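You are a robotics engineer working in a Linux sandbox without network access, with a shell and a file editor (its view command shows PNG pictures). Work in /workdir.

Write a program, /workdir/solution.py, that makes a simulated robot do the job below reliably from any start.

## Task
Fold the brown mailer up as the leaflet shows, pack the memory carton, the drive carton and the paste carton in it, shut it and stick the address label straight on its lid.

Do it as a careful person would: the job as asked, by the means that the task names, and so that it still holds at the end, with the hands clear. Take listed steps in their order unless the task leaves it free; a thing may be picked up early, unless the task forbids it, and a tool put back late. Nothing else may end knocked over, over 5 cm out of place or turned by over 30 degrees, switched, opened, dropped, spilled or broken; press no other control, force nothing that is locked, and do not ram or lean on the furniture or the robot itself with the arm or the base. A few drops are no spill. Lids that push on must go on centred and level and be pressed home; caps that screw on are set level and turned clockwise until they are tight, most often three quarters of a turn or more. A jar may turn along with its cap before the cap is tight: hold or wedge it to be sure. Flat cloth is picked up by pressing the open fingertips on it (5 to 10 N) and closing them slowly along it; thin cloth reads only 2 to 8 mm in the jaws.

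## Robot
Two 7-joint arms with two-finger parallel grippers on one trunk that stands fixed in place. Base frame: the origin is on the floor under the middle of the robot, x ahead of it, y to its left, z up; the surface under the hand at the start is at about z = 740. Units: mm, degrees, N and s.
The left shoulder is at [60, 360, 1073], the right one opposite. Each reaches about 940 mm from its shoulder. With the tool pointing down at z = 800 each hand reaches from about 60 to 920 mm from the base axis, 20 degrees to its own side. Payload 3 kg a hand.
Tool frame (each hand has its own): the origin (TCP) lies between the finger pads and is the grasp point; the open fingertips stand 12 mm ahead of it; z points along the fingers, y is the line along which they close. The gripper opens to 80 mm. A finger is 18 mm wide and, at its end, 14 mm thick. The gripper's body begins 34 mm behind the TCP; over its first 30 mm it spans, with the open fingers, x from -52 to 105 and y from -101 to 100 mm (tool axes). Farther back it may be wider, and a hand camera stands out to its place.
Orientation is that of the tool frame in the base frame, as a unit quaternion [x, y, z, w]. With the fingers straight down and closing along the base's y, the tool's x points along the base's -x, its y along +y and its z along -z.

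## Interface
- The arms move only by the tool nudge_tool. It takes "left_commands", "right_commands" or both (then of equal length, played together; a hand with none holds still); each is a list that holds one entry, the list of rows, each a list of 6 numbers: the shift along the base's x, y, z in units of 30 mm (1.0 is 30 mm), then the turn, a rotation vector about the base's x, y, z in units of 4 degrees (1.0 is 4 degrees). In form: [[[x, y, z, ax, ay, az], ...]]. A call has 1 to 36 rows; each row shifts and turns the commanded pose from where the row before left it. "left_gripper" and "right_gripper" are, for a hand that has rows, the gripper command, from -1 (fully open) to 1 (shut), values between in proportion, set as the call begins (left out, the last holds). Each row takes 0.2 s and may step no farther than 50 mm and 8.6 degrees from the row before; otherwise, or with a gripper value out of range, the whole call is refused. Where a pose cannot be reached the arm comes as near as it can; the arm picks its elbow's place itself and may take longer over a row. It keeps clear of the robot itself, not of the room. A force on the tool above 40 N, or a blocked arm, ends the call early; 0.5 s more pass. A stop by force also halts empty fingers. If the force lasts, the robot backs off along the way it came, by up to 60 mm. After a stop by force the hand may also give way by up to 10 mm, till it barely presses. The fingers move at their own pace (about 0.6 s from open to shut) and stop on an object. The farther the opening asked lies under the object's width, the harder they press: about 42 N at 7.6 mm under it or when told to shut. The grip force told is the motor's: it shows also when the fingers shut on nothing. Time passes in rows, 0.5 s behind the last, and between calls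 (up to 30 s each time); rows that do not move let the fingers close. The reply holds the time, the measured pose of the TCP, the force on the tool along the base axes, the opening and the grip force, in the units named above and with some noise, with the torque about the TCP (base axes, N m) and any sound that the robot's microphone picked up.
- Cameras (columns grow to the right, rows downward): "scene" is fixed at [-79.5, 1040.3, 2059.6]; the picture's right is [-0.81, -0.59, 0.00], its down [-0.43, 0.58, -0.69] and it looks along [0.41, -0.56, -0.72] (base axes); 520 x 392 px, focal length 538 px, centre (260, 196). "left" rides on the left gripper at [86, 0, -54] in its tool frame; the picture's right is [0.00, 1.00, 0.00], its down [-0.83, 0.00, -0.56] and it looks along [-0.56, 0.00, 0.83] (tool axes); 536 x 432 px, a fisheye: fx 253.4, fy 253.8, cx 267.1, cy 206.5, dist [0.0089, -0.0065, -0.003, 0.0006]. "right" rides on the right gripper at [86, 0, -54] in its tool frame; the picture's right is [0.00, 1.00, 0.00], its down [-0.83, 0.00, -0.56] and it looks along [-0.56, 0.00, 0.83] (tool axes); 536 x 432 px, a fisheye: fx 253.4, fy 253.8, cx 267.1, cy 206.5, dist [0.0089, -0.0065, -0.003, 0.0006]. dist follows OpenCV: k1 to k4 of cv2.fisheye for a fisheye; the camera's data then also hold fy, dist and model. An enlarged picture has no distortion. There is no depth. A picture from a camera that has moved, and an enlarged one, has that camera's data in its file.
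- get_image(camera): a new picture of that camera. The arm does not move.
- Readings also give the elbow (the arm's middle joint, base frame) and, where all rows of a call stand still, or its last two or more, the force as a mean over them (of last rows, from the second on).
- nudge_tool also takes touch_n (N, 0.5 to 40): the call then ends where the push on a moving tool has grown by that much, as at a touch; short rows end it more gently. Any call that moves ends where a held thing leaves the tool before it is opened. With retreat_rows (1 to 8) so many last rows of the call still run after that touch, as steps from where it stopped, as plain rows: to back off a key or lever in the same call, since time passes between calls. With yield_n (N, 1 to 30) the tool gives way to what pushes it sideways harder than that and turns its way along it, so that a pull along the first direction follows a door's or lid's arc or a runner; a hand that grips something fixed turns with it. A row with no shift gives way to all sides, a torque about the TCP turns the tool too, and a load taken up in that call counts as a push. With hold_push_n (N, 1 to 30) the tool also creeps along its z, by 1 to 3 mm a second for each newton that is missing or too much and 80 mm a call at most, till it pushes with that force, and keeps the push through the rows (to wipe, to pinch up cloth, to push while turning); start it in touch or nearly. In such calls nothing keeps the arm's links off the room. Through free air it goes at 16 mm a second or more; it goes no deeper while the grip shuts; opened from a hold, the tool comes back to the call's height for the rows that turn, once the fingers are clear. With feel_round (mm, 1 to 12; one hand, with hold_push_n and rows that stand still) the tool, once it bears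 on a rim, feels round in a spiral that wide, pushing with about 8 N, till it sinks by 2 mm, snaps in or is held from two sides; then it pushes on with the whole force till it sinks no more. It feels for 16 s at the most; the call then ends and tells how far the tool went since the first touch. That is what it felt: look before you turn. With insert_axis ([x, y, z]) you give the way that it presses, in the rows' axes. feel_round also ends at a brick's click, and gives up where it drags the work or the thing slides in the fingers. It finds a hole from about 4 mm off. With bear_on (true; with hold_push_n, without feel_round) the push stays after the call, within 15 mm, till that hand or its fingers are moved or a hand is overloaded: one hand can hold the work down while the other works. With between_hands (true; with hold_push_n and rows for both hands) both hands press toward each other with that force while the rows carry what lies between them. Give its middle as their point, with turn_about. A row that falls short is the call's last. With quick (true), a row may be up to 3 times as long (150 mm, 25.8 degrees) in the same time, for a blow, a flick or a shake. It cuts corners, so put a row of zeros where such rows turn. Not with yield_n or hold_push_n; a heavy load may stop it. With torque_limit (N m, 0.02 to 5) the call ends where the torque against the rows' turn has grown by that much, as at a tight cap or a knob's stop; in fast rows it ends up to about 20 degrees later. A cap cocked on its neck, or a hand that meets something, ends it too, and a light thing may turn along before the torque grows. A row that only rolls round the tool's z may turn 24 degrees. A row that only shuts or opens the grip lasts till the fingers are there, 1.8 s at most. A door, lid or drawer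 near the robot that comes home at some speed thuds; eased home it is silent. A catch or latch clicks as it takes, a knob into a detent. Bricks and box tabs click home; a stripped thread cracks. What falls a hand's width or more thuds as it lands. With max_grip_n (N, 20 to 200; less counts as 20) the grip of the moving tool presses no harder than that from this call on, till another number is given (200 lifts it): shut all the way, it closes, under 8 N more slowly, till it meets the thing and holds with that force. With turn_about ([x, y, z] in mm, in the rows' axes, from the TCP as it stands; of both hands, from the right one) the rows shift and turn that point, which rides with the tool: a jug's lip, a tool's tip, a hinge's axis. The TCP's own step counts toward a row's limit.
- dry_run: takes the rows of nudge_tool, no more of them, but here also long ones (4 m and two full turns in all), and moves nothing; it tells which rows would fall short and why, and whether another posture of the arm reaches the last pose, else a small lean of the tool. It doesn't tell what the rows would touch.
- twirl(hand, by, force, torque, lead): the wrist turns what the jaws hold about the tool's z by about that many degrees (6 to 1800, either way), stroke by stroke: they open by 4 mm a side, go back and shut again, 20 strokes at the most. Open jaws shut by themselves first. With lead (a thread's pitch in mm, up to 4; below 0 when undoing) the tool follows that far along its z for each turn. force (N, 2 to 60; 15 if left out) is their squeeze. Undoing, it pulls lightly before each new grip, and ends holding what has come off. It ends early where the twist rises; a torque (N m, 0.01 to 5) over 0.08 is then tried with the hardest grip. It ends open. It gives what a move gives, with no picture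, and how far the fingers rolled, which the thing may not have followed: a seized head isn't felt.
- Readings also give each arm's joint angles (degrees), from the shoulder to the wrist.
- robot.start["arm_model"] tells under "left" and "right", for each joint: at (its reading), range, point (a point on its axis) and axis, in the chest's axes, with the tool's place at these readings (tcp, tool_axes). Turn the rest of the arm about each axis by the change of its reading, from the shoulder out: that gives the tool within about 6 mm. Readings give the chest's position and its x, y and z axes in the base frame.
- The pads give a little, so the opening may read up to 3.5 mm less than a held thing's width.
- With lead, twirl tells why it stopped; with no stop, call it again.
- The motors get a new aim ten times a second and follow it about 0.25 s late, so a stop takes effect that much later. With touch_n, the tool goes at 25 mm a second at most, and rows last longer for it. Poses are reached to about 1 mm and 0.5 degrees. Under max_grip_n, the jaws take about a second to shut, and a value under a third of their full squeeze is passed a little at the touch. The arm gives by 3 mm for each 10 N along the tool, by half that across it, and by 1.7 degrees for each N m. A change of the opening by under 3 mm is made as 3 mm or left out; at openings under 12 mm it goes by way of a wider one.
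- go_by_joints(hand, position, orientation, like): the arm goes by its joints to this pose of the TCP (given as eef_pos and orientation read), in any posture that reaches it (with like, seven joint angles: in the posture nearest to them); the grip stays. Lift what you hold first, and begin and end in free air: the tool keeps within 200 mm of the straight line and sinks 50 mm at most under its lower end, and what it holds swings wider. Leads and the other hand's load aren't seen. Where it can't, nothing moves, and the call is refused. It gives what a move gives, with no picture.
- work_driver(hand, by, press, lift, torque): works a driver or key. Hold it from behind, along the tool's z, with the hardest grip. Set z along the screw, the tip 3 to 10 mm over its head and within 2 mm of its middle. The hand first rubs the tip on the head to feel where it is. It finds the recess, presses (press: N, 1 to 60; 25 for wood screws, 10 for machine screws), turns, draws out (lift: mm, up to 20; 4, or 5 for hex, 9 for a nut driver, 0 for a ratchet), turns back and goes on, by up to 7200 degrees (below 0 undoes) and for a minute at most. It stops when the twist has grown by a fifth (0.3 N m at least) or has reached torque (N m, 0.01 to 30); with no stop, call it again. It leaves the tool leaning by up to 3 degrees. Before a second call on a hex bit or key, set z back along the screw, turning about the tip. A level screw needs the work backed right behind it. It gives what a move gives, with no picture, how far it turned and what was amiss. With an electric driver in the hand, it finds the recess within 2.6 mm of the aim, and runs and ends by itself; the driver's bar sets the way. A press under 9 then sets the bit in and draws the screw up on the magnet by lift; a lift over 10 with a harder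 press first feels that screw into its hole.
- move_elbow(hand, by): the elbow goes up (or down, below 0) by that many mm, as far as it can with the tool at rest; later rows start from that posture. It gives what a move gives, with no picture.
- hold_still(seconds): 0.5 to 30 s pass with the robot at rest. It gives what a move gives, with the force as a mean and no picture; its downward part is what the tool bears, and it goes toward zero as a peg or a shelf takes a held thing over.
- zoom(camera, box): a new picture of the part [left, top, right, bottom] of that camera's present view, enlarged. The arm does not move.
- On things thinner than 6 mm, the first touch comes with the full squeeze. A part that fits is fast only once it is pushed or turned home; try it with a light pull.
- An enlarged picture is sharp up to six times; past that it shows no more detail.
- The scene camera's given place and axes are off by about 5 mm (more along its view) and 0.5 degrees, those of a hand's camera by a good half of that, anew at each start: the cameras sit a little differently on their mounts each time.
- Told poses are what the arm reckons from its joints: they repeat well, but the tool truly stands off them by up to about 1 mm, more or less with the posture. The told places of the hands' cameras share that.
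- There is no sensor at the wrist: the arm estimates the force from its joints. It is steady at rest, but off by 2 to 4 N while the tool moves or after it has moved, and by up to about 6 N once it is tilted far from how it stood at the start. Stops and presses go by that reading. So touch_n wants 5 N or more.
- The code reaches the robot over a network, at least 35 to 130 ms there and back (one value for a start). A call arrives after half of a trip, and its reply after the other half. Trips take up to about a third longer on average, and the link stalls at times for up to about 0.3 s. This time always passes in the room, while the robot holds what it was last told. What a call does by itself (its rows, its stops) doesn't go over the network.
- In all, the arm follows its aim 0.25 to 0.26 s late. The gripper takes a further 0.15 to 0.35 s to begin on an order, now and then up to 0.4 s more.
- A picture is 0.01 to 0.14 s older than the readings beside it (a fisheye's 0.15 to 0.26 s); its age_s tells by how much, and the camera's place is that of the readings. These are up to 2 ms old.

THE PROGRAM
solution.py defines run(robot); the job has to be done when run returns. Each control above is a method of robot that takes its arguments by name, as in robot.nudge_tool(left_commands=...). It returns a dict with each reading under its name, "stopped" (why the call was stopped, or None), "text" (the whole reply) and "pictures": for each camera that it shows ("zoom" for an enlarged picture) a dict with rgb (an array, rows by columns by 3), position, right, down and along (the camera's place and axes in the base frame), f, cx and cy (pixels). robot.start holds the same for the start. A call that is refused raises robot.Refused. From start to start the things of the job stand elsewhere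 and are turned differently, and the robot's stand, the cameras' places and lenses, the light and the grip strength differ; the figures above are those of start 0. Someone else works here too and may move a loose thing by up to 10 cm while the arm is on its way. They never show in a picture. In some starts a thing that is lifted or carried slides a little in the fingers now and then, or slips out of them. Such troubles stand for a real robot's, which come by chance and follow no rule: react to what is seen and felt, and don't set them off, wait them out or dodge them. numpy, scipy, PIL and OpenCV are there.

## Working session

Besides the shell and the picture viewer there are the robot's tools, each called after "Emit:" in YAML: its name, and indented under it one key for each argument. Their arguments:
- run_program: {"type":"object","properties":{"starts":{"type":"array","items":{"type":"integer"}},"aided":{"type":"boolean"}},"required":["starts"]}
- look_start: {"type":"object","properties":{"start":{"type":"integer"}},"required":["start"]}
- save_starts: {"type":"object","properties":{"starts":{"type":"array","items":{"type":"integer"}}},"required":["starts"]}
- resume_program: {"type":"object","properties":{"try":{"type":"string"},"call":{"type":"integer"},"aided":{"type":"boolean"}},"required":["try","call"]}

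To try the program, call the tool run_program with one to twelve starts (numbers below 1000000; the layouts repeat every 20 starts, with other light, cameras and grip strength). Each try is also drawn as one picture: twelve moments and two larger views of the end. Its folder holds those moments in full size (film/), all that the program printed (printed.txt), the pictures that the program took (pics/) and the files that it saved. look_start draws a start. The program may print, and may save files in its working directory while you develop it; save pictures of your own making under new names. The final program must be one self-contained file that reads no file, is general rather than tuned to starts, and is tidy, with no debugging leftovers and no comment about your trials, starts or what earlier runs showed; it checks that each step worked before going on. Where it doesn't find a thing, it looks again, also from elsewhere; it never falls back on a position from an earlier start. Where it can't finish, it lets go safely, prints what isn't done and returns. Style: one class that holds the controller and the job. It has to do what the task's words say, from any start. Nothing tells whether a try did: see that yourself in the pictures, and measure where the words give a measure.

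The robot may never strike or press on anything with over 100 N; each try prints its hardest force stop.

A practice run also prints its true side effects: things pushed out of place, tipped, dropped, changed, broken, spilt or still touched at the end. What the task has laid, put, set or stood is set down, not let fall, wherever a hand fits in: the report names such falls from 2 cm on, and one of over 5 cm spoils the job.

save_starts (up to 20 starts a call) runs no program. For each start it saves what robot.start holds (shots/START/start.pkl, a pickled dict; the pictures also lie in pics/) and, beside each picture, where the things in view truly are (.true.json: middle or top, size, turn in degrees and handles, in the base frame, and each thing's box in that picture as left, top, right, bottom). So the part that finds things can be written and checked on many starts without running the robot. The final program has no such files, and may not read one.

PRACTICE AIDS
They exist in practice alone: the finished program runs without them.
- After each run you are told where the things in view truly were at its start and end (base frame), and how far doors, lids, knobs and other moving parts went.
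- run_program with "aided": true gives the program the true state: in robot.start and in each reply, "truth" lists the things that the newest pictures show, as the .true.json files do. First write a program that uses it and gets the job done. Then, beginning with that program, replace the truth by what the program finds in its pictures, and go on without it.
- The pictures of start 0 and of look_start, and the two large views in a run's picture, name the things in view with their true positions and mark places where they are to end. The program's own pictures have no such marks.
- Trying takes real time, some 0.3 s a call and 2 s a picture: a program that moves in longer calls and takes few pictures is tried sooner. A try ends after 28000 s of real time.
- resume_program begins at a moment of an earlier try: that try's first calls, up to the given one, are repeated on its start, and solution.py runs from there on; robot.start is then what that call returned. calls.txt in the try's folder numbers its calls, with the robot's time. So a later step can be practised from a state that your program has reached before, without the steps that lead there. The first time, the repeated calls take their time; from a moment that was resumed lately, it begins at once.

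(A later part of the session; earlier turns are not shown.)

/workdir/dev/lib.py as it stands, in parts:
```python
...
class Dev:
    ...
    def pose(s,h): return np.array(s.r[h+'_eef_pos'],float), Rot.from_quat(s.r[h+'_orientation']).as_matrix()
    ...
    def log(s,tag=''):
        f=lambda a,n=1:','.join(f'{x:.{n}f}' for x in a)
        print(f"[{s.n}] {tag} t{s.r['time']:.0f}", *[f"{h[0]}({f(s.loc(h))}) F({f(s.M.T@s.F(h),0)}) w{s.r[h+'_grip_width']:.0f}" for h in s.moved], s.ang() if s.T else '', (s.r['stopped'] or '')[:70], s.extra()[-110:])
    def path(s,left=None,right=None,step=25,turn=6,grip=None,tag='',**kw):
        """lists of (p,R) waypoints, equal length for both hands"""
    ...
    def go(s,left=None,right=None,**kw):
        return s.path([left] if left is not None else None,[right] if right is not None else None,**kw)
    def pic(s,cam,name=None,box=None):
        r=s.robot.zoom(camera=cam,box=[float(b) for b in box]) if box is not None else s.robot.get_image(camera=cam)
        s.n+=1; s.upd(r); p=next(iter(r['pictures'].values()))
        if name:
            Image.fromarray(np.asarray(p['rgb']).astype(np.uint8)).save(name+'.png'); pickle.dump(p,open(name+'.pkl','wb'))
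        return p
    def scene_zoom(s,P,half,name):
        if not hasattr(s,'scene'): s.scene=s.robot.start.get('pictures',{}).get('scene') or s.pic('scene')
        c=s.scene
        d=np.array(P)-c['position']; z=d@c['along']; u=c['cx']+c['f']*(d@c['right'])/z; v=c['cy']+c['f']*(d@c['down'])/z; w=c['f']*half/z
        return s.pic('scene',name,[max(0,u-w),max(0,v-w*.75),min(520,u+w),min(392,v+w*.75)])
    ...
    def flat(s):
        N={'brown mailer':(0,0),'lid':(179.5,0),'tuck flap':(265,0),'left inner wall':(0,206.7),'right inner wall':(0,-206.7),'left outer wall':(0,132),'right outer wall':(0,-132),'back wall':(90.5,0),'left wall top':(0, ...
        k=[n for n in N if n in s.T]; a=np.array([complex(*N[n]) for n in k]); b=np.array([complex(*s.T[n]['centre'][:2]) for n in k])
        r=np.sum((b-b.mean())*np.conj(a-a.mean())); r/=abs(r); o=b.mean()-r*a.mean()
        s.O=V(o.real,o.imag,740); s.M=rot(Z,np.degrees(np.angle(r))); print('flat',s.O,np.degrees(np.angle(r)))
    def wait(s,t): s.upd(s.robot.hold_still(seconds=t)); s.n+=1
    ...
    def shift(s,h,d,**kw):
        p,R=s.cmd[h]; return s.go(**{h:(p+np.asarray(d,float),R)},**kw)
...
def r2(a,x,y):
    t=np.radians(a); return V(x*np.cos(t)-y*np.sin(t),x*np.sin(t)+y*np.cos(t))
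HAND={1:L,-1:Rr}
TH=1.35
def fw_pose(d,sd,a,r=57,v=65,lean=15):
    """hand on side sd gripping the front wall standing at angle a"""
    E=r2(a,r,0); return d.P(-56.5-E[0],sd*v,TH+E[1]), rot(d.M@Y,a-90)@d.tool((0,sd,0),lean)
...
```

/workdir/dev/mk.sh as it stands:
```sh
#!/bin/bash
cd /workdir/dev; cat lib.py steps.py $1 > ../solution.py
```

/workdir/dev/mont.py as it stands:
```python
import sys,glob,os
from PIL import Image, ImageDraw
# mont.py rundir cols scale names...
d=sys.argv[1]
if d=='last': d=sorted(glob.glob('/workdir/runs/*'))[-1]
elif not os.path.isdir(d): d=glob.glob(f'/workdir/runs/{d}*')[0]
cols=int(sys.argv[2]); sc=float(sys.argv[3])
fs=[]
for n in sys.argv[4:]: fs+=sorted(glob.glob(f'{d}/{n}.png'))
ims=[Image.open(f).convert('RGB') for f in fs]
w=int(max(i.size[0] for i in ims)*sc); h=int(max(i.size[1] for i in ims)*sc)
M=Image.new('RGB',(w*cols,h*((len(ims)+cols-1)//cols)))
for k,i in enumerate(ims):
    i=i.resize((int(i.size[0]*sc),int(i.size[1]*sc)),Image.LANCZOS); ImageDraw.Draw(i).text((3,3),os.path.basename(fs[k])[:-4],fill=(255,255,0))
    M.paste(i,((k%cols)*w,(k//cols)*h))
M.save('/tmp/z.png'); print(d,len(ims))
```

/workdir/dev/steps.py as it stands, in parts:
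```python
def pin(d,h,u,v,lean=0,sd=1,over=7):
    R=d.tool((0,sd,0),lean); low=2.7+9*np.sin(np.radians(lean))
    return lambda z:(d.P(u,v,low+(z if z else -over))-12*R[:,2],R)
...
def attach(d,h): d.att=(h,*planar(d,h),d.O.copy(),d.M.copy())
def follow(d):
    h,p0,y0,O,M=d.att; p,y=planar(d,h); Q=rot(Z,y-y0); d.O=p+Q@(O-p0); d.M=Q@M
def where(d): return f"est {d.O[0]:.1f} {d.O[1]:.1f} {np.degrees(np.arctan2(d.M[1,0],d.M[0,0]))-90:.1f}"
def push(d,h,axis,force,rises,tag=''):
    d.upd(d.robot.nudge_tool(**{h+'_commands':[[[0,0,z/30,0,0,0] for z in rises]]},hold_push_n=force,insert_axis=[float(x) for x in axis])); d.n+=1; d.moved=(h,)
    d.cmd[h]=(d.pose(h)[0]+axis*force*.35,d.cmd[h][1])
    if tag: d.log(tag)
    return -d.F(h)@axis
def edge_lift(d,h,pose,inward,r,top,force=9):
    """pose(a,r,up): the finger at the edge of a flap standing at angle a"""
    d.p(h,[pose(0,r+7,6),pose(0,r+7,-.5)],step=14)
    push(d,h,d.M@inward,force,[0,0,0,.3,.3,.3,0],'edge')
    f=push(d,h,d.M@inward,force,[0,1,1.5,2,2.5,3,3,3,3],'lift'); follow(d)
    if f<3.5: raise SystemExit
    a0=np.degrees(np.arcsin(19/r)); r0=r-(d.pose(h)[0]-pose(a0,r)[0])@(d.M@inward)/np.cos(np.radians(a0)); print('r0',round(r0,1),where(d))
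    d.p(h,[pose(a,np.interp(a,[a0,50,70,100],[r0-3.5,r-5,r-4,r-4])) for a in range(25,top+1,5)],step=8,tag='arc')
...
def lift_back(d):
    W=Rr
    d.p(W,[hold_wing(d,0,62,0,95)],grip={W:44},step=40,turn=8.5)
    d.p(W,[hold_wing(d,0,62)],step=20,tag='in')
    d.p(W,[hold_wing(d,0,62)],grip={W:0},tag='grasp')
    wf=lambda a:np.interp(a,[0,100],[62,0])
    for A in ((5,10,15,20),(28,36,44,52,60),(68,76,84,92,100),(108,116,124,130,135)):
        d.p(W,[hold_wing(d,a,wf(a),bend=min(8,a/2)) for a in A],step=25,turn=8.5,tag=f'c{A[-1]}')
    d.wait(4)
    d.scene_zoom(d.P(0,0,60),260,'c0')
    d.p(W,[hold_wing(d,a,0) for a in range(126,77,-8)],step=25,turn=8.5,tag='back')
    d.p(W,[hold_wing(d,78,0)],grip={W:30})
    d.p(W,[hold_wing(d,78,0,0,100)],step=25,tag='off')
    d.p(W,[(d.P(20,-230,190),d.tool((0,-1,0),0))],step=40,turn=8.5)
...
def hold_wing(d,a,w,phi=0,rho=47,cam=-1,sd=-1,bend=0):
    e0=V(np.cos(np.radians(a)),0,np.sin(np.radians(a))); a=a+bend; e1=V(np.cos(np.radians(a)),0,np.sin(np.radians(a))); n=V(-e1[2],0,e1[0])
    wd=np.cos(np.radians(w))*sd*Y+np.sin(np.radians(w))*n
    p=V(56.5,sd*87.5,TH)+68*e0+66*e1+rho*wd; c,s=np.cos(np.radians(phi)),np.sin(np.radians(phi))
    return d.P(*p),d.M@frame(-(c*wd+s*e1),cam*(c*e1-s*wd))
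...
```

Emit:
resume_program:
  try: "030_start14"
  call: 39
  aided: true

```text
start 14: the program ran to its end; ended at 89 s after 6 calls; force stops 1, the hardest at 40 N; side effects: parcel front is still touched; picture: runs/031_start14/film.png
truly, at the start (base frame, mm): brown mailer middle [451.0, 35.0, 741.0], turned -82.0 degrees; memory carton middle [798.0, -246.0, 748.0], turned 85.0 degrees; brown mailer inside top [455.0, 36.0, 743.0], turned -82.0 degrees; drive carton middle [484.0, -247.0, 748.0], turned 158.0 degrees; paste carton middle [646.0, -228.0, 748.0], turned -40.0 degrees; address label middle [600.0, 312.0, 815.0], turned -72.0 degrees; brown mailer right inner wall middle [481.0, -169.0, 741.0], turned to 0.0 degrees (shut 90.0, open 0.0); brown mailer left lid wing middle [613.0, 172.0, 741.0], turned to 0.0 degrees (shut 90.0, open 0.0); brown mailer left back ear middle [522.0, 167.0, 741.0], turned to 0.0 degrees (shut 90.0, open 0.0); label feeder middle [639.0, 325.0, 777.0], turned -72.0 degrees; brown mailer right wall top middle [475.0, -133.0, 741.0], turned to 0.0 degrees (shut 90.0, open 0.0); brown mailer lid middle [629.0, 61.0, 741.0], turned to -0.0 degrees (shut 90.0, open 0.0); brown mailer back wall middle [541.0, 48.0, 741.0], turned to -0.0 degrees (shut 90.0, open 0.0); brown mailer tuck flap middle [713.0, 73.0, 741.0], turned to -0.0 degrees (shut 90.0, open 0.0); brown mailer right outer wall middle [470.0, -96.0, 741.0], turned to -0.0 degrees (shut 90.0, open 0.0); brown mailer left outer wall middle [432.0, 166.0, 741.0], turned to -0.0 degrees (shut 90.0, open 0.0)
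truly, at the end (base frame, mm): brown mailer middle [459.0, 32.0, 742.0], turned -81.0 degrees; memory carton middle [798.0, -246.0, 748.0], turned 85.0 degrees; brown mailer inside top [463.0, 33.0, 743.0], turned -81.0 degrees; drive carton middle [483.0, -251.0, 748.0], turned 162.0 degrees; paste carton middle [646.0, -228.0, 748.0], turned -40.0 degrees; address label middle [600.0, 312.0, 815.0], turned -72.0 degrees; brown mailer left back ear middle [502.0, 159.0, 775.0], turned to 19.1 degrees (shut 90.0, open 0.0); brown mailer left outer wall middle [440.0, 163.0, 742.0], turned to 0.2 degrees (shut 90.0, open 0.0); brown mailer right front ear middle [421.0, -95.0, 774.0], turned to 0.2 degrees (shut 90.0, open 0.0); brown mailer front wall middle [403.0, 24.0, 775.0], turned to 89.7 degrees (shut 90.0, open 0.0); brown mailer left wall top middle [434.0, 200.0, 742.0], turned to -0.4 degrees (shut 90.0, open 0.0); brown mailer left front ear middle [386.0, 143.0, 774.0], turned to 0.2 degrees (shut 90.0, open 0.0); brown mailer left lid wing middle [542.0, 158.0, 856.0], turned to 6.7 degrees (shut 90.0, open 0.0); brown mailer right outer wall middle [479.0, -99.0, 742.0], turned to 0.2 degrees (shut 90.0, open 0.0); brown mailer left inner wall middle [429.0, 237.0, 742.0], turned to 0.4 degrees (shut 90.0, open 0.0); brown mailer back wall middle [528.0, 43.0, 773.0], turned to 67.7 degrees (shut 90.0, open 0.0)
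truly, parts that move: brown mailer right inner wall turns from 90 (shut) to 0 (open) degrees: 0 at the start, 0 to 0 on the way, -0 at the end; brown mailer left lid wing turns from 90 (shut) to 0 (open) degrees: 0 at the start, -2.9 to 7.7 on the way, 6.7 at the end; brown mailer left back ear turns from 90 (shut) to 0 (open) degrees: 0 at the start, -1.2 to 45 on the way, 19.1 at the end; brown mailer right wall top turns from 90 (shut) to 0 (open) degrees: 0 at the start, 0 to 0 on the way, -0 at the end; brown mailer lid turns from 90 (shut) to 0 (open) degrees: -0 at the start, -0.6 to 13.2 on the way, 0.1 at the end; brown mailer back wall turns from 90 (shut) to 0 (open) degrees: -0 at the start, -0 to 73.9 on the way, 67.7 at the end; brown mailer tuck flap turns from 90 (shut) to 0 (open) degrees: -0 at the start, -0 to 0.1 on the way, 0.1 at the end; brown mailer right outer wall turns from 90 (shut) to 0 (open) degrees: -0 at the start, -0.1 to 0.4 on the way, 0.2 at the end
[2] behind t82 l(107.8,165.8,51.1) F(-0,1,-3) w10 FW=90 LLW=8 | M [460, 32, 742] -82 t0 stopped in row 6 (left hand): the force on the tool passed its limit a 
[3] b30 t85 l(49.9,145.6,45.7) F(-2,6,5) w0 FW=90 LBE=25 LLW=7 | M [464, 27, 742] -84 t0  
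[4] b60 t86 l(32.2,131.1,50.2) F(-5,6,1) w0 FW=89 LBE=45 LLW=7 | M [465, 27, 742] -84 t0  
  !! 5 left err 4.7 3.0 
[5] b90 t88 l(33.5,115.2,51.3) F(1,0,-2) w0 BW=68 FW=90 LBE=19 LLW=7 | M [459, 32, 742] -81 t0  
  !! 6 left err 26.4 3.2 w 1 (row 1: joint 5, 6 at its end (1 is at the shoulder); short by 9.0 mm and 3.0 degrees)
[6] short t89 l(33.6,115.3,51.5) F(1,0,-2) w0 BW=68 FW=90 LBE=19 LLW=7 | M [459, 32, 742] -81 t0  r as the arm can: row 1 (row 1: joint 5, 6 at its end (1 is at the shoulder); short by 9.0 mm and 3.0 degrees)
```

```bash
cd /workdir; ls runs/031_start14/film; python3 dev/mont.py 030 2 1 c1 'film/*1[01]*'; cat runs/031_start14/calls.txt | tail -7
```

```text
00_0s.png
01_6s.png
02_18s.png
03_24s.png
04_30s.png
05_42s.png
06_47s.png
07_60s.png
08_66s.png
09_72s.png
10_85s.png
11_89s.png
/workdir/runs/030_start14 3
39 79.5 s zoom
40 80.5 s nudge_tool
41 82.3 s nudge_tool
42 84.7 s nudge_tool
43 86.5 s nudge_tool
44 88.4 s nudge_tool
45 89.2 s nudge_tool
```

View /workdir/runs/031_start14/film.png

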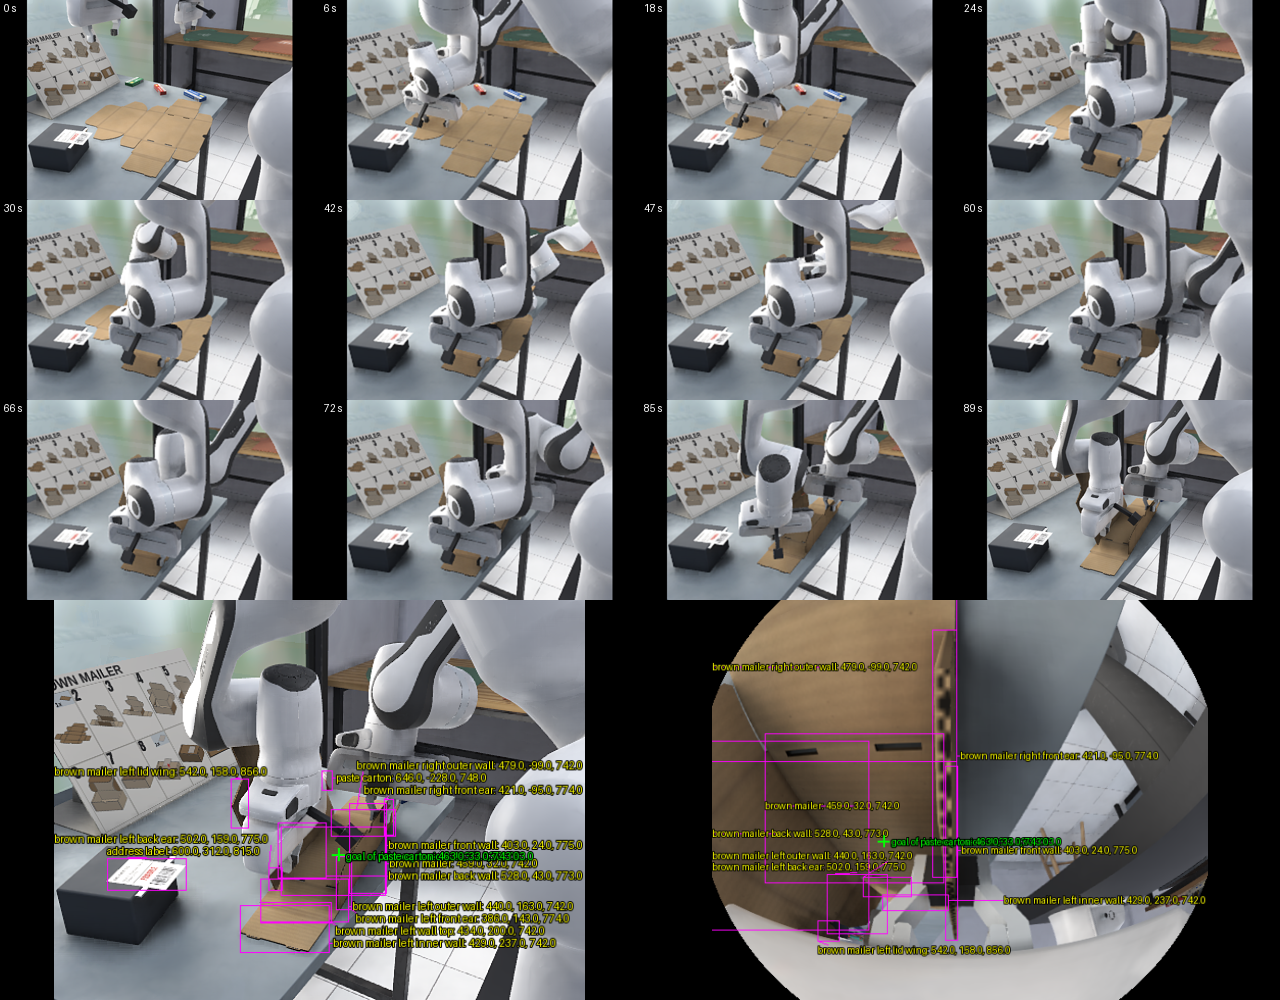

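```bash
cd /workdir; python3 - <<'E'
from PIL import Image
a=Image.open('runs/031_start14/film/10_85s.png'); b=Image.open('runs/031_start14/film/11_89s.png'); print(a.size)
w,h=a.size
box=(int(w*.3),int(h*.25),int(w*.8),int(h*.95))
M=Image.new('RGB',(1400,735))
for k,i in enumerate((a,b)): M.paste(i.crop(box).resize((700,735),Image.LANCZOS),(k*700,0))
M.save('/tmp/z.png')
import pickle
s=pickle.load(open('shots/14/start.pkl','rb')); print(s['arm_model']); print([k for k in s])
E
```

```text
(640, 400)
{'left': {'at': [12.95, 3.97, 7.38, 114.14, -0.55, 61.99, 20.58], 'range': [[-164.0, 164.0], [-99.0, 99.0], [-164.0, 164.0], [6.0, 174.0], [-164.0, 164.0], [-33.0, 179.0], [-209.0, 119.0]], 'point': [[60.0, 360.0, 0.0], [60.0, 360.0, 0.0], [81.3, 355.1, 315.2], [158.5, 326.5, 309.6], [512.3, 194.5, 201.7], [512.3, 194.5, 201.7], [594.6, 163.6, 94.6]], 'axis': [[0.0, 0.0, -1.0], [0.2241, 0.9746, 0.0], [-0.0674, 0.0155, -0.9976], [0.3471, 0.9378, -0.0089], [-0.8261, 0.3102, 0.4705], [0.3513, 0.9363, -0.0004], [0.0011, 0.0, 1.0]], 'slides': [False, False, False, False, False, False, False], 'tcp': [594.5, 163.6, -5.4], 'tool_axes': [[-1.0, -0.0003, 0.0011], [-0.0003, 1.0, 0.0], [-0.0011, 0.0, -1.0]]}, 'right': {'at': [2.83, -3.36, 1.77, 132.37, 0.13, 50.99, 4.47], 'range': [[-164.0, 164.0], [-99.0, 99.0], [-164.0, 164.0], [6.0, 174.0], [-164.0, 164.0], [-33.0, 179.0], [-209.0, 119.0]], 'point': [[60.0, -360.0, 0.0], [60.0, -360.0, 0.0], [41.5, -360.9, 315.5], [123.6, -354.3, 320.3], [472.8, -326.6, 142.7], [472.8, -326.6, 142.7], [560.5, -319.7, 35.7]], 'axis': [[0.0, 0.0, 1.0], [-0.0494, 0.9988, 0.0], [-0.0585, -0.0029, 0.9983], [-0.0801, 0.9968, -0.0018], [0.7746, 0.0611, -0.6294], [-0.0787, 0.9969, -0.0001], [0.0001, -0.0001, -1.0]], 'slides': [False, False, False, False,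 False, False, False], 'tcp': [560.6, -319.7, -64.3], 'tool_axes': [[-1.0, -0.0008, -0.0001], [-0.0008, 1.0, -0.0001], [0.0001, -0.0001, -1.0]]}}
['stopped', 'text', 'time', 'left_eef_pos', 'left_orientation', 'left_contact_force', 'left_wrist_torque', 'left_grip_width', 'left_finger_force', 'left_joint angles', 'left_elbow', 'right_eef_pos', 'right_orientation', 'right_contact_force', 'right_wrist_torque', 'right_grip_width', 'right_finger_force', 'right_joint angles', 'right_elbow', 'chest position', 'chest axes', 'pictures', 'arm_model']
```

View /tmp/z.png

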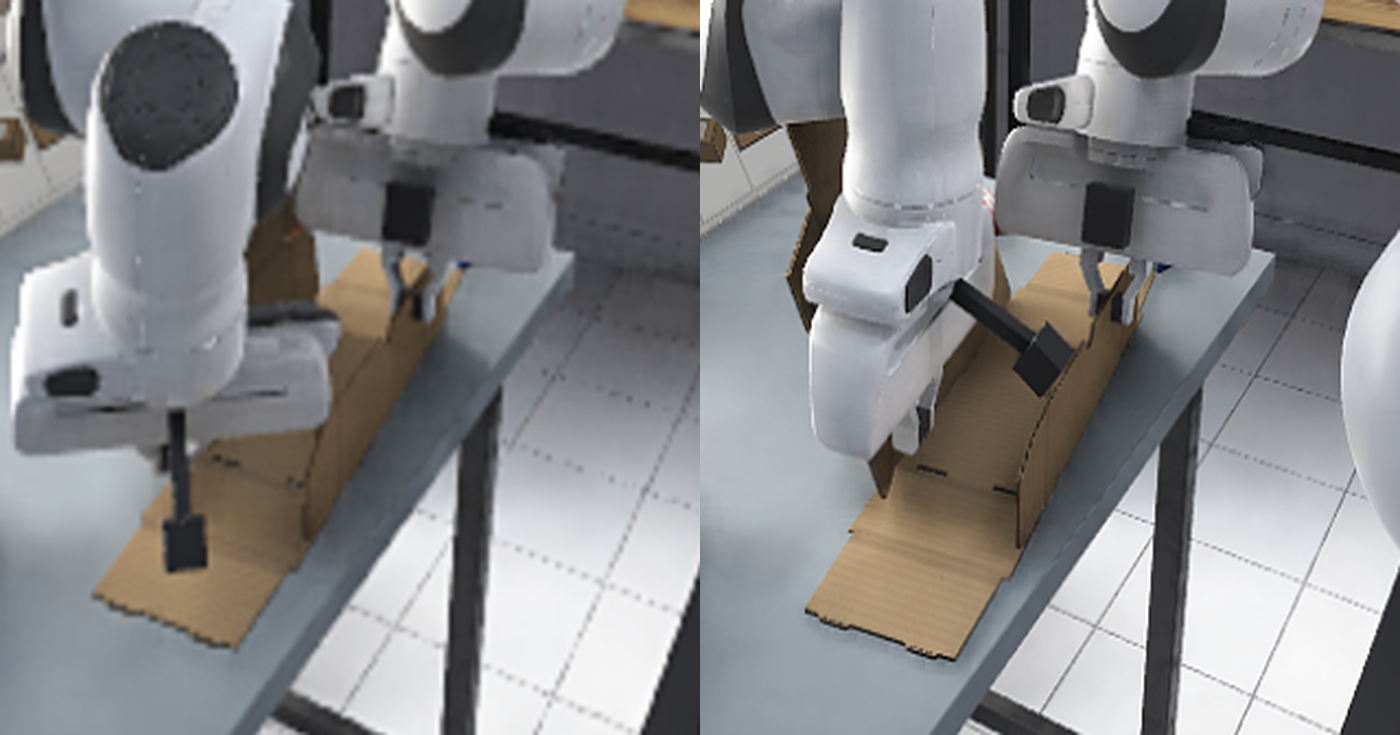

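```bash
cd /workdir; cat > dev/geo.py <<'E'
import numpy as np, pickle
from scipy.spatial.transform import Rotation as Rot
from matplotlib.path import Path
E
python3 -c "import matplotlib" 2>&1 | tail -1
cat > dev/geo.py <<'E'
import numpy as np, pickle, cv2
from scipy.spatial.transform import Rotation as Rot
np.set_printoptions(precision=1, suppress=True, linewidth=200)
X,Y,Z=np.eye(3)
def V(*a): return np.array(a,float)
def rot(a,d): return Rot.from_rotvec(np.asarray(a,float)/np.linalg.norm(a)*np.radians(d)).as_matrix()
def mir(p): return [(u,-v) for u,v in p]
def rect(u0,u1,v0,v1): return [(u0,v0),(u1,v0),(u1,v1),(u0,v1)]
ear=[(60,95.5),(60,146),(63,148.5),(108,148.5),(122,124),(123.5,95.5)]
wing=[(128,87),(130,100),(138,115),(153,132),(174,147),(208,147),(228,87)]
# name: parent, hinge point, axis, polygon
PAN={'B':(None,None,None,rect(-56.5,56.5,-98,98)),
 'FW':('B',(-56.5,0),Y,rect(-125.5,-56.5,-95.5,95.5)),'BW':('B',(56.5,0),-Y,rect(56.5,124.5,-95.5,95.5)),
 'L':('BW',(124.5,0),-Y,rect(124.5,234,-87.5,87.5)),
 'T':('L',(234,0),-Y,[(234,-83),(278,-83),(291,-76),(296.5,-63),(296.5,63),(291,76),(278,83),(234,83)])}
for s,n in ((1,'L'),(-1,'R')):
    m=(lambda p:p) if s>0 else mir
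    PAN[n+'BE']=('BW',(0,s*95.2),s*X,m(ear)); PAN[n+'FE']=('FW',(0,s*95.2),s*X,m([(-u,v) for u,v in ear]))
    PAN[n+'LW']=('L',(0,s*87),s*X,m(wing))
    PAN[n+'OW']=('B',(0,s*98),s*X,m(rect(-58.5,58.5,98,166.3))); PAN[n+'WT']=(n+'OW',(0,s*166.3),s*X,m(rect(-58.5,58.5,166.3,173.1)))
    PAN[n+'IW']=(n+'WT',(0,s*173.1),s*X,m([(-54,173.1),(54,173.1),(51,240.5),(-51,240.5)]))
def sample(poly,step=7):
    p=np.array(poly,float); out=[]
    for a,b in zip(p,np.roll(p,-1,0)):
        n=max(1,int(np.linalg.norm(b-a)/3.5)); out+=[a+(b-a)*k/n for k in range(n)]
    lo,hi=p.min(0),p.max(0)
    for u in np.arange(lo[0]+3,hi[0],step):
        for v in np.arange(lo[1]+3,hi[1],step):
            if cv2.pointPolygonTest(p.astype(np.float32),(float(u),float(v)),False)>0: out.append((u,v))
    return np.column_stack([np.array(out),np.full(len(out),1.35)])
PTS={n:sample(v[3]) for n,v in PAN.items()}
def fk(A):
    T={}
    for n,(par,h,ax,_) in PAN.items():
        if par is None: T[n]=(np.eye(3),np.zeros(3)); continue
        R=rot(ax,A.get(n,0)); c=V(*h,1.35); Rp,tp=T[par]; T[n]=(Rp@R,Rp@(c-R@c)+tp)
    return T
def cloud(A): T=fk(A); return {n:PTS[n]@T[n][0].T+T[n][1] for n in PAN}
def box(p,c,h,r=0):
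    q=np.abs(p-c)-(np.array(h)-r); return np.linalg.norm(np.maximum(q,0),axis=1)+np.minimum(q.max(1),0)-r
def caps(p,a,b,r):
    a,b=V(*a),V(*b); t=np.clip((p-a)@(b-a)/((b-a)@(b-a)),0,1); return np.linalg.norm(p-a-t[:,None]*(b-a),axis=1)-r
def parts(p,g):
    out={}
    for s,n in ((1,'f+'),(-1,'f-')):
        th=14+12*np.clip((12-p[:,2])/46,0,1); q=np.column_stack([np.abs(p[:,0])-9,np.abs(s*p[:,1]-g/2-th/2)-th/2,np.abs(p[:,2]+11)-23])
        out[n]=np.linalg.norm(np.maximum(q,0),axis=1)+np.minimum(q.max(1),0)
    out['body']=box(p,V(0,0,-67),(31.5,101,33),8); out['block']=box(p,V(-41,0,-65),(11,18,23))
    out['cam']=np.minimum(box(p,V(90,0,-54),(16,14,18),3),caps(p,(31,0,-98),(88,0,-58),6))
    r=np.hypot(p[:,0],p[:,1]); out['wrist']=np.minimum(np.maximum(r-47,np.abs(p[:,2]+180)-80),box(p,V(0,0,-118),(32,90,18),10))
    return out
def corners(g):
    c=[(x,s*y,12) for x in(-9,9) for s in(1,-1) for y in(g/2,g/2+14)]
    b=[(x,y,z) for x in(-29,29) for y in(-98,98) for z in(-36,-98)]
    return {'f':np.array(c),'body':np.array(b,float),'cam':np.array([(x,y,z) for x in(75,105) for y in(-14,14) for z in(-36,-72)],float),'block':np.array([(-52,y,z) for y in(-18,18) for z in(-42,-88)],float)}
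def clear(pose,g,C,skip=()):
    """sorted list of (clearance, part, panel)"""
    p,R=pose; names=list(C); allp=np.vstack([C[n] for n in names]); idx=np.cumsum([0]+[len(C[n]) for n in names])
    S=parts((allp-p)@R,g); out=[]
    for k,dv in S.items():
        m=np.minimum.reduceat(dv,idx[:-1])
        out+=[(float(x)-1.35,k,n) for x,n in zip(m,names) if (k,n) not in skip]
    for k,c in corners(g).items():
        if (k,'table') not in skip: out.append((float((c@R.T+p)[:,2].min()),k,'table'))
    return sorted(out)
def show(c,n=4): return ' '.join(f'{k}/{p}:{x:.0f}' for x,k,p in c[:n])
def frame(z,x):
    z=np.asarray(z,float)/np.linalg.norm(z); x=np.asarray(x,float)-z*np.dot(x,z); x/=np.linalg.norm(x); return np.column_stack([x,np.cross(z,x),z])
class Fake:
    M=np.eye(3); O=np.zeros(3)
    def P(s,u,v,z): return V(u,v,z)
    def tool(s,xdir,tilt=0):
        x=V(*xdir); x/=np.linalg.norm(x); return frame(-Z*np.cos(np.radians(tilt))-x*np.sin(np.radians(tilt)),x)
AM=pickle.load(open('/workdir/shots/14/start.pkl','rb'))['arm_model']
def arm_fk(h,q):
    m=AM[h]; R=np.eye(3); t=np.zeros(3); ax=[]; pt=[]
    for a,c,q0,qi in zip(m['axis'],m['point'],m['at'],q):
        a=V(*a); c=V(*c); ax.append(R@a); pt.append(R@c+t+V(0,0,1073)); Q=rot(a,qi-q0); t=R@(c-Q@c)+t; R=R@Q
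    return R@V(*m['tcp'])+t+V(0,0,1073),R@np.array(m['tool_axes']).T,np.array(ax),np.array(pt)
def ik(h,pose,q,it=40,centre=0.0):
    lim=np.array(AM[h]['range']); q=np.array(q,float); mid=lim.mean(1); half=(lim[:,1]-lim[:,0])/2
    for _ in range(it):
        p,R,ax,pt=arm_fk(h,q); e=np.r_[(pose[0]-p)/300,Rot.from_matrix(pose[1]@R.T).as_rotvec()]
        J=np.vstack([np.cross(ax,p-pt).T/300,ax.T]); Ji=J.T@np.linalg.inv(J@J.T+1e-3*np.eye(6))
        x=(q-mid)/half; dq=Ji@e*min(1,.3/max(np.linalg.norm(e),1e-9))-centre*(np.eye(7)-Ji@J)@(x**7)
        q=np.clip(q+np.degrees(dq),lim[:,0],lim[:,1])
        if np.linalg.norm(e)<1e-3 and not centre: break
    return q,np.linalg.norm(e)*300
E
cat > /tmp/t.py <<'E'
import sys; sys.path.insert(0,'/workdir/dev')
from geo import *
from scipy.optimize import minimize
d=Fake()
def pose_for(e,bw,g,yaw,lo,lf,rho,h,corner):
    # yaw: camera from +v toward -u; lo lean outward(+v), lf lean forward(-u)
    R=rot(Y,-lf)@rot(X,-lo)@d.tool((-np.sin(np.radians(yaw)),np.cos(np.radians(yaw)),0))
    T=fk({'BW':bw,'LBE':e})['LBE']; c=T[0]@V(56.5+h,95.2+rho,0)+T[1]; n=-T[0]@Z
    ys=(g/2,g/2+14) if g else (-14,14)
    tips=np.array([(x,y,12) for x in(-9,9) for y in ys])@R.T
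    mid=tips.mean(0); low=(tips@n).min()
    return c-mid+n*(mid@n-low),R
for g in (0,60):
  print('g',g)
  x=np.array([0,28,0,42,35.])
  for e in (0,15,30,45,60,75,90,105,120,135):
    bw=75; C=cloud({'BW':bw,'LBE':e,'FW':90})
    def f(x,pr=False):
        P=pose_for(e,bw,g,*x,0); c=clear(P,g,C,skip={('f+','LBE'),('f-','LBE')} if not g else {('f+','LBE')})
        if pr: return c,P
        cc=np.array([k[0] for k in c[:8]])
        return np.sum(np.maximum(8-cc,0)**2)+2e-3*(x[1]**2+3*x[2]**2)+4e-3*np.sum((x[:3]-x0[:3])**2)+.02*(x[3]-38)**2+.01*(x[4]-40)**2+np.maximum(x[3]-45,0)**2+np.maximum(x[4]-52,0)**2
    x0=x.copy(); best=min((minimize(f,x0+k,method='Nelder-Mead',options=dict(maxfev=250,initial_simplex=np.vstack([x0+k,x0+k+np.eye(5)*8]))) for k in (0,V(30,-5,0,0,0))),key=lambda r:r.fun); x=best.x
    c,P=f(x,True); print(e,x,P[0],show(c))
E
time python3 /tmp/t.py
```

```text
ModuleNotFoundError: No module named 'matplotlib'
g 0
0 [ 19.4  34.8 -11.7  45.6  26.6] [ 82.2 147.7  32.2] cam/table:7 body/LLW:8 block/LLW:8 body/table:11
15 [ 33.3  40.5 -11.1  44.5  35.7] [ 72.6 150.5  43.5] block/LLW:8 body/LLW:8 body/table:8 cam/LIW:18
30 [51.3 40.  -8.6 43.5 35.6] [ 60.6 149.2  46.6] block/LLW:8 body/LLW:8 body/table:8 wrist/LLW:22
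45 [65.2 40.6 -7.5 40.1 34.5] [ 50.5 143.   48. ] block/LLW:8 body/table:8 body/LLW:8 body/LIW:11
60 [79.9 39.4 -6.7 39.1 34.8] [ 41.5 135.9  50.9] block/LLW:8 body/LLW:8 body/LIW:13 body/table:16
75 [94.9 37.3 -5.4 38.7 35.2] [ 34.1 127.   53.5] block/LLW:8 body/LLW:8 body/L:9 wrist/LLW:16
90 [95.1 23.7  5.1 41.5 39.4] [ 25.6 114.9  61.1] block/LLW:8 cam/LFE:19 wrist/LLW:25 body/LLW:27
105 [95.1 15.3  4.1 38.8 40.1] [ 25.9 103.6  62.4] block/LLW:8 block/L:16 cam/LFE:22 cam/FW:23
120 [94.  10.1  3.4 38.7 39.9] [25.5 92.7 62.5] block/LLW:8 block/L:8 cam/FW:22 cam/LFE:23
135 [93.9  6.2  5.1 39.1 40.2] [27.5 80.9 62.3] block/LLW:8 block/L:8 cam/FW:18 cam/LFE:21
g 60
0 [ 3.  35.8 -0.3 41.8 34.5] [ 37.3 142.5  43.4] body/LLW:8 cam/table:11 cam/LIW:11 body/LFE:22
15 [ 6.9 36.  -0.3 40.9 35.5] [ 28.4 140.8  48.3] body/LLW:8 cam/LIW:15 cam/table:15 body/LBE:24
30 [12.6 35.3 -0.2 40.7 35.6] [ 19.2 136.2  53.1] body/LLW:8 cam/LIW:20 cam/table:22 f-/LFE:25
45 [20.2 34.2  0.2 40.5 35.6] [ 10.9 127.9  58.1] body/LLW:8 f-/LFE:17 body/LFE:27 body/LBE:28
60 [29.4 32.4  1.3 40.5 36.2] [  4.7 116.3  63.1] body/LLW:8 f-/LFE:15 f-/FW:17 body/LFE:26
75 [39.6 29.3  2.5 40.3 36.8] [  1.8 101.9  67. ] body/LLW:8 f-/FW:16 f-/LFE:21 cam/LFE:23
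90 [49.9 25.2  3.1 39.9 37. ] [ 2.5 86.1 69. ] body/LLW:8 cam/LFE:19 f-/FW:22 body/LBE:28
105 [60.  19.6  4.3 39.7 38.5] [ 6.5 70.1 69.9] body/LLW:8 cam/LFE:15 cam/FW:24 body/LBE:28
120 [68.9 14.   4.6 39.1 39.2] [13.3 55.4 68.4] body/LLW:8 cam/FW:18 cam/LFE:19 block/L:20
135 [73.3  6.2  5.  39.3 40.4] [20.  42.  64.5] body/LLW:8 block/L:13 cam/FW:18 body/L:19
real	0m45.220s
user	0m44.755s
sys	0m0.449s
```

```bash
cd /workdir; cat > /tmp/t.py <<'E'
import sys; sys.path.insert(0,'/workdir/dev')
from geo import *
from scipy.spatial.transform import Slerp
d=Fake(); O=V(458,34,740); M=rot(Z,9)
W=lambda P:(O+M@P[0],M@P[1])
def back(e,sd=1,out=0,up=0):
    t=np.radians(e); yaw=min(max(e,0),90); k=np.radians(e-yaw)
    o=1.35+16*abs(np.cos(k))+9*abs(np.sin(k)); rho=np.interp(e,[40,90],[40,30])+out
    u0=np.interp(e,[-20,0,20,60,90,130],[70,66,58,58,66,72])
    R=d.tool((-np.sin(np.radians(yaw)),sd*np.cos(np.radians(yaw)),0),np.interp(e,[25,80],[28,0]))
    tip=d.P(u0-rho*np.sin(t)+o*np.cos(t),sd*(95+rho*np.cos(t)+o*np.sin(t)),np.interp(e,[40,90],[34,42])+up)
    return tip-12*R[:,2],R
def track(h,q,poses,c=0):
    cur=arm_fk(h,q)[:2]
    for P in poses:
        P=W(P); s=Slerp([0,1],Rot.from_matrix([cur[1],P[1]]))
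        for t in np.linspace(0,1,8)[1:]: q,e=ik(h,(cur[0]+(P[0]-cur[0])*t,s(t).as_matrix()),q,6,c)
        cur=P; print(q,round(e,1),arm_fk(h,q)[3][3])
    return q
for c in (0,.05):
  track('left',AM['left']['at'],[(V(180,45,16),d.tool((0,1,0),10)),(V(0,192,15),d.tool((0,1,0))),back(-15,1,55,50),back(0),back(30),back(60),back(90),back(120)],c); print()
E
python3 /tmp/t.py; ls runs/031_start14/pics runs/030_start14/pics; cat runs/030_start14/pics/*zoom.json | head -c 600
```

```text
[  5.1  42.6  17.3 112.2  -7.1  22.1 -57. ] 0.0 [ 328.8  311.6 1252.1]
[ 12.9  21.3   3.8 153.8 -15.7   5.1 -48.9] 0.0 [ 245.6  311.8 1337.4]
[-52.9  32.6  57.8 143.3   2.4  13.6 -84. ] 0.0 [ 240.7  483.2 1315.6]
[-37.7  38.3  47.9 143.6   1.5   2.8 -80.6] 0.3 [ 286.7  457.7 1286.9]
[-24.5  33.4  44.1 152.4  19.7 -19.1 -60.3] 0.0 [ 287.1  400.2 1304.3]
[ 46.2  21.6 -12.1 147.1  44.8   2.7 -30.3] 0.0 [ 204.8  233.9 1337.2]
[ 66.3  24.9 -33.6 140.7  37.5  22.5   8.8] 0.0 [ 180.5  199.6 1330.8]
[ 67.3  25.7 -33.4 139.2  37.3  23.3  10.6] 0.0 [ 178.7  193.8 1327.9]

[  5.1  42.6  17.3 112.2  -7.1  22.1 -57. ] 0.0 [ 328.8  311.6 1252.1]
[ 12.8  21.3   3.9 153.8 -15.9   5.1 -48.7] 0.0 [ 245.7  312.  1337.4]
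[-53.   32.7  57.9 143.3   2.   13.6 -83.7] 0.0 [ 240.7  483.8 1315.3]
[-37.7  38.3  47.9 143.6   1.2   2.8 -80.3] 0.0 [ 286.7  458.  1286.7]
[-24.4  33.3  44.  152.4  19.4 -19.1 -60.1] 0.0 [ 287.   400.  1304.4]
[ 46.4  21.6 -12.2 147.   45.1   2.8 -30.5] 0.0 [ 204.5  233.5 1337.2]
[ 66.8  25.  -34.1 140.7  38.   22.6   8.4] 0.0 [ 179.7  198.5 1330.4]
[ 67.9  25.9 -33.9 139.2  37.8  23.4  10.2] 0.0 [ 177.7  192.4 1327.4]

runs/030_start14/pics:
000_left.json
000_left.png
000_right.json
000_right.png
000_scene.json
000_scene.png
028_zoom.json
028_zoom.png
052_zoom.json
052_zoom.png

runs/031_start14/pics:
053_zoom.json
053_zoom.png
{"position": [79.0, 736.6, 1223.8], "right": [-0.8575, -0.5145, 0.0], "down": [-0.2197, 0.3661, -0.9043], "along": [0.4653, -0.7754, -0.4269], "f": 898.3, "cx": 219.0, "cy": 151.5, "age_s": 0.04}{"position": [79.0, 736.6, 1223.8], "right": [-0.8575, -0.5145, 0.0], "down": [-0.2197, 0.3661, -0.9043], "along": [0.4653, -0.7754, -0.4269], "f": 901.8, "cx": 222.9, "cy": 153.0, "age_s": 0.041}
```

```bash
cd /workdir; python3 - <<'E'
s=open('dev/lib.py').read()
s=s.replace("""w{s.r[h+'_grip_width']:.0f}" for h""","""w{s.r[h+'_grip_width']:.0f} j{f(s.r[h+'_joint angles'][4:6],0)}" for h""")
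open('dev/lib.py','w').write(s)
old=open('dev/steps.py').read()
open('dev/steps_x.py','w').write(old)
def fn(name):
    i=old.index('def '+name+'('); j=old.find('\ndef ',i+1); return old[i:j+1 if j>0 else None]
s=''.join(fn(n) for n in ('pin','planar','attach','follow','where','push','hold_wing'))
s+='''def edge_lift(d,h,pose,inward,r,top,force=9,dwell=0):
    """pose(a,r,up): the finger at the edge of a flap standing at angle a"""
    d.p(h,[pose(0,r+7,6),pose(0,r+7,-.5)],step=14)
    push(d,h,d.M@inward,force,[0,0,0,.3,.3,.3,0])
    f=push(d,h,d.M@inward,force,[0,1,1.5,2,2.5,3,3,3,3],'lift'); follow(d)
    if f<3: raise SystemExit
    a0=np.degrees(np.arcsin(19/r)); r0=r-(d.pose(h)[0]-pose(a0,r)[0])@(d.M@inward)/np.cos(np.radians(a0)); print('r0',round(r0-r,1),where(d))
    d.p(h,[pose(a,np.interp(a,[a0,50,70,100,120],[r0-3.5,r-5,r-4,r-4,r-8])) for a in range(top-(top-25)//6*6,top+1,6)],step=9,tag='arc')
    if dwell: d.wait(dwell)
    d.p(h,[pose(a,r-8) for a in np.linspace(top,top*.5,4)[1:]]+[pose(top*.5,r+25)],step=28,tag='free'); follow(d)
def set_pin(d,h,A):
    d.p(h,[A(4)],step=30); d.p(h,[A(0)],step=4,tag='pin'); attach(d,h)
def side_flap(d,sd,u,hinge):
    def pose(a,r,up=0):
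        E=r2(a,r,-TH); R=d.tool((0,sd,0),np.interp(a,[60,120],[0,8])); return d.P(u,sd*(hinge+E[0]+9),TH+E[1]+up)-12*R[:,2],R
    return pose
def front_flap(d,sd):
    def pose(a,r,up=0):
        E=r2(a,r,-TH); R=d.tool((0,sd,0),np.interp(a,[30,90],[0,10])); return d.P(-56.5-E[0]-14,sd*55,TH+E[1]+up)-12*R[:,2],R
    return pose
def inner_flap(d,sd):
    def pose(a,r,up=0):
        E=r2(a,r,-TH); return d.P(0,sd*(169.7+E[0]+14),TH+E[1]+12+up),d.tool((-1,0,0))
    return pose
def front_ear(d,sd):
    W=HAND[sd]; RW=d.tool((-1,0,0))
    def front(e,z=43,rho=32):
        t=np.radians(e); o=TH+9*abs(np.cos(t))+15*abs(np.sin(t)); u0=np.interp(e,[0,40,90,130],[-68,-58,-64,-68])
        return d.P(u0+rho*np.sin(t)-o*np.cos(t),sd*(95+rho*np.cos(t)+o*np.sin(t)),z+12),RW
    d.p(W,[front(-25,100),front(-25)],step=40,turn=8.5)
    d.p(W,[front(e) for e in range(0,131,13)],step=20,tag='ear130')
    d.wait(3.5)
    d.p(W,[front(110),front(90),front(60),front(50),front(50,100)],step=30,tag='rest')
def first_half(d):
    A=pin(d,Rr,100,-58,10,-1,over=9); ear=side_flap(d,1,86,95.2)
    d.go(right=A(70),left=ear(0,60,90),grip={L:0,Rr:80},step=48,turn=8.5)
    set_pin(d,Rr,A)
    edge_lift(d,L,ear,-Y,53.3,132,dwell=3.5)
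    fw=front_flap(d,1); d.p(L,[fw(0,76,90)],step=45)
    edge_lift(d,L,fw,X,69,135,10,dwell=4)
    front_ear(d,1)
def second_half(d):
    B=pin(d,L,100,58,10,1,over=9); d.p(L,[B(90),B(40)],grip={L:80},step=45,turn=8.5); set_pin(d,L,B)
    d.shift(Rr,V(0,0,90),step=45,grip={Rr:80}); d.p(Rr,[(d.P(-20,-150,120),d.tool((-.7,-.7,0)))],grip={Rr:0},step=45,turn=8.5)
    front_ear(d,-1)
    iw=inner_flap(d,-1); d.p(Rr,[iw(0,78,90)],step=45,turn=8.5); edge_lift(d,Rr,iw,Y,70.8,110,dwell=1)
    ear=side_flap(d,-1,86,95.2); d.p(Rr,[ear(0,60,90)],step=45,turn=8.5); edge_lift(d,Rr,ear,Y,53.3,132,dwell=3.5)
    wing=side_flap(d,-1,191,87); d.p(Rr,[wing(0,67,80)],step=45,turn=8.5); edge_lift(d,Rr,wing,Y,60,105,dwell=2)
def lift_back(d):
    W=Rr; C=pin(d,L,0,192,5,over=9)
    d.shift(L,V(0,0,90),step=45); d.p(L,[C(90),C(40)],step=45,turn=8.5); set_pin(d,L,C)
    d.p(W,[hold_wing(d,0,62,0,95)],grip={W:44},step=40,turn=8.5)
    d.p(W,[hold_wing(d,0,62)],step=20)
    d.p(W,[hold_wing(d,0,62)],grip={W:0},tag='grasp')
    wf=lambda a:np.interp(a,[0,80],[62,0])
    d.p(W,[hold_wing(d,a,wf(a),bend=min(5,a/2)) for a in (5,10,15,20,28,36,44,52,60,68,76,84,91)],step=25,turn=8.5,tag='carry')
    d.wait(3)
def grab_front(d,sd):
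    H=HAND[sd]
    d.p(H,[fw_pose(d,sd,90,125)],grip={H:44},step=45,turn=8.5)
    d.p(H,[fw_pose(d,sd,90)],step=25)
    d.p(H,[fw_pose(d,sd,90)],grip={H:0},tag='front'); attach(d,H)
'''
open('dev/steps.py','w').write(s)
E
cat > dev/e20.py <<'E'
def run(robot):
    d=Dev(robot); d.flat()
    try:
        first_half(d); second_half(d); lift_back(d)
        d.scene_zoom(d.P(0,0,60),260,'c1')
    except SystemExit: pass
E
dev/mk.sh e20.py; python3 dev/maps.py hands 9 10 11 12 13 14 15 16 17 18 19
```

```text
(no output)
```

Emit:
run_program:
  starts: [11]
  aided: true

```text
start 11: the program ran to its end; ended at 11 s after 6 calls; force stops 1, the hardest at 40 N; side effects: parcel is still touched; parcel back is still touched; parcel lid is still touched; picture: runs/032_start11/film.png
truly, at the start (base frame, mm): brown mailer middle [428.0, 93.0, 741.0], turned -80.0 degrees; memory carton middle [384.0, -212.0, 748.0], turned 17.0 degrees; brown mailer inside top [431.0, 93.0, 743.0], turned -80.0 degrees; drive carton middle [577.0, -258.0, 748.0], turned 14.0 degrees; paste carton middle [723.0, -181.0, 748.0], turned 47.0 degrees; address label middle [685.0, 341.0, 815.0], turned -119.0 degrees; brown mailer left back ear middle [493.0, 227.0, 741.0], turned to 0.0 degrees (shut 90.0, open 0.0); brown mailer back wall middle [517.0, 109.0, 741.0], turned to -0.0 degrees (shut 90.0, open 0.0); brown mailer left outer wall middle [404.0, 223.0, 741.0], turned to -0.0 degrees (shut 90.0, open 0.0); brown mailer left lid wing middle [584.0, 235.0, 741.0], turned to 0.0 degrees (shut 90.0, open 0.0); brown mailer lid middle [604.0, 125.0, 741.0], turned to -0.0 degrees (shut 90.0, open 0.0); brown mailer left wall top middle [397.0, 260.0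, 741.0], turned to 0.0 degrees (shut 90.0, open 0.0); brown mailer left inner wall middle [390.0, 296.0, 741.0], turned to 0.0 degrees (shut 90.0, open 0.0); brown mailer left front ear middle [318.0, 194.0, 741.0], turned to -0.0 degrees (shut 90.0, open 0.0); brown mailer front wall middle [339.0, 76.0, 741.0], turned to 0.0 degrees (shut 90.0, open 0.0); brown mailer right back ear middle [537.0, -9.0, 741.0], turned to 0.0 degrees (shut 90.0, open 0.0)
truly, at the end (base frame, mm): brown mailer middle [428.0, 91.0, 741.0], turned -80.0 degrees; memory carton middle [384.0, -212.0, 748.0], turned 17.0 degrees; brown mailer inside top [432.0, 92.0, 743.0], turned -80.0 degrees; drive carton middle [577.0, -258.0, 748.0], turned 14.0 degrees; paste carton middle [723.0, -181.0, 748.0], turned 47.0 degrees; address label middle [685.0, 341.0, 815.0], turned -119.0 degrees; brown mailer left back ear middle [494.0, 225.0, 742.0], turned to 0.5 degrees (shut 90.0, open 0.0); brown mailer back wall middle [517.0, 107.0, 741.0], turned to 0.0 degrees (shut 90.0, open 0.0); brown mailer right back ear middle [537.0, -11.0, 742.0], turned to 0.0 degrees (shut 90.0, open 0.0); brown mailer left outer wall middle [404.0, 221.0, 742.0], turned to 0.0 degrees (shut 90.0, open 0.0); brown mailer left wall top middle [397.0, 258.0, 742.0], turned to -0.0 degrees (shut 90.0, open 0.0); brown mailer right lid wing middle [625.0, 13.0, 742.0], turned to 0.1 degrees (shut 90.0, open 0.0); brown mailer lid middle [605.0, 123.0, 741.0], turned to 0.0 degrees (shut 90.0, open 0.0); brown mailer left lid wing middle [584.0, 233.0, 742.0], turned to 0.0 degrees (shut 90.0, open 0.0); brown mailer left inner wall middle [391.0, 294.0, 742.0], turned to -0.0 degrees (shut 90.0, open 0.0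); brown mailer right outer wall middle [452.0, -40.0, 742.0], turned to 0.0 degrees (shut 90.0, open 0.0)
truly, parts that move: brown mailer left back ear turns from 90 (shut) to 0 (open) degrees: 0 at the start, 0 to 0.5 on the way, 0.5 at the end; brown mailer back wall turns from 90 (shut) to 0 (open) degrees: -0 at the start, -0 to -0 on the way, 0 at the end; brown mailer left outer wall turns from 90 (shut) to 0 (open) degrees: -0 at the start, -0 to -0 on the way, 0 at the end; brown mailer left lid wing turns from 90 (shut) to 0 (open) degrees: 0 at the start, 0 to 0 on the way, 0 at the end; brown mailer lid turns from 90 (shut) to 0 (open) degrees: -0 at the start, -0 to -0 on the way, 0 at the end; brown mailer left wall top turns from 90 (shut) to 0 (open) degrees: 0 at the start, 0 to 0 on the way, -0 at the end; brown mailer left inner wall turns from 90 (shut) to 0 (open) degrees: 0 at the start, 0 to 0 on the way, -0 at the end; brown mailer left front ear turns from 90 (shut) to 0 (open) degrees: -0 at the start, -0 to -0 on the way, -0 at the end
flat [427.7  92.9 740. ] 10.402880576088176
[3] pin t6 r(100.9,-59.9,15.8) F(-3,-2,18) w80 j-8,24  | M [428, 93, 742] -80 t0  
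[6] lift t11 l(87.0,144.5,31.7) F(-2,1,-1) w0 j-0,12  | M [428, 91, 741] -80 t0
```

```bash
cd /workdir; cat runs/032_start11/calls.txt; python3 - <<'E'
s=open('dev/steps.py').read()
s=s.replace("    if tag: d.log(tag)\n    return -d.F","    if tag or d.r['stopped']: d.log(tag)\n    return -d.F")
open('dev/steps.py','w').write(s)
E
cat > dev/e21.py <<'E'
def run(robot):
    d=Dev(robot); d.O=V(427.7,92.9,740); d.M=rot(Z,10.4); attach(d,Rr)
    try:
        ear=side_flap(d,1,86,95.2); r=53.3; d.log('start')
        d.p(L,[ear(0,r+7,6),ear(0,r+7,-.5)],step=14,tag='down')
        push(d,L,-d.M@Y,9,[0,0,0,.3,.3,.3,0],'edge'); print(d.r['stopped'])
        push(d,L,-d.M@Y,9,[0,1,1.5,2],'l1'); print(d.r['stopped'])
        d.pic(L,'a')
    except SystemExit: pass
E
dev/mk.sh e21.py
```

```text
1 3.3 s nudge_tool
2 4.4 s nudge_tool
3 5.8 s nudge_tool
4 7.9 s nudge_tool
5 9.0 s nudge_tool
6 11.3 s nudge_tool
```

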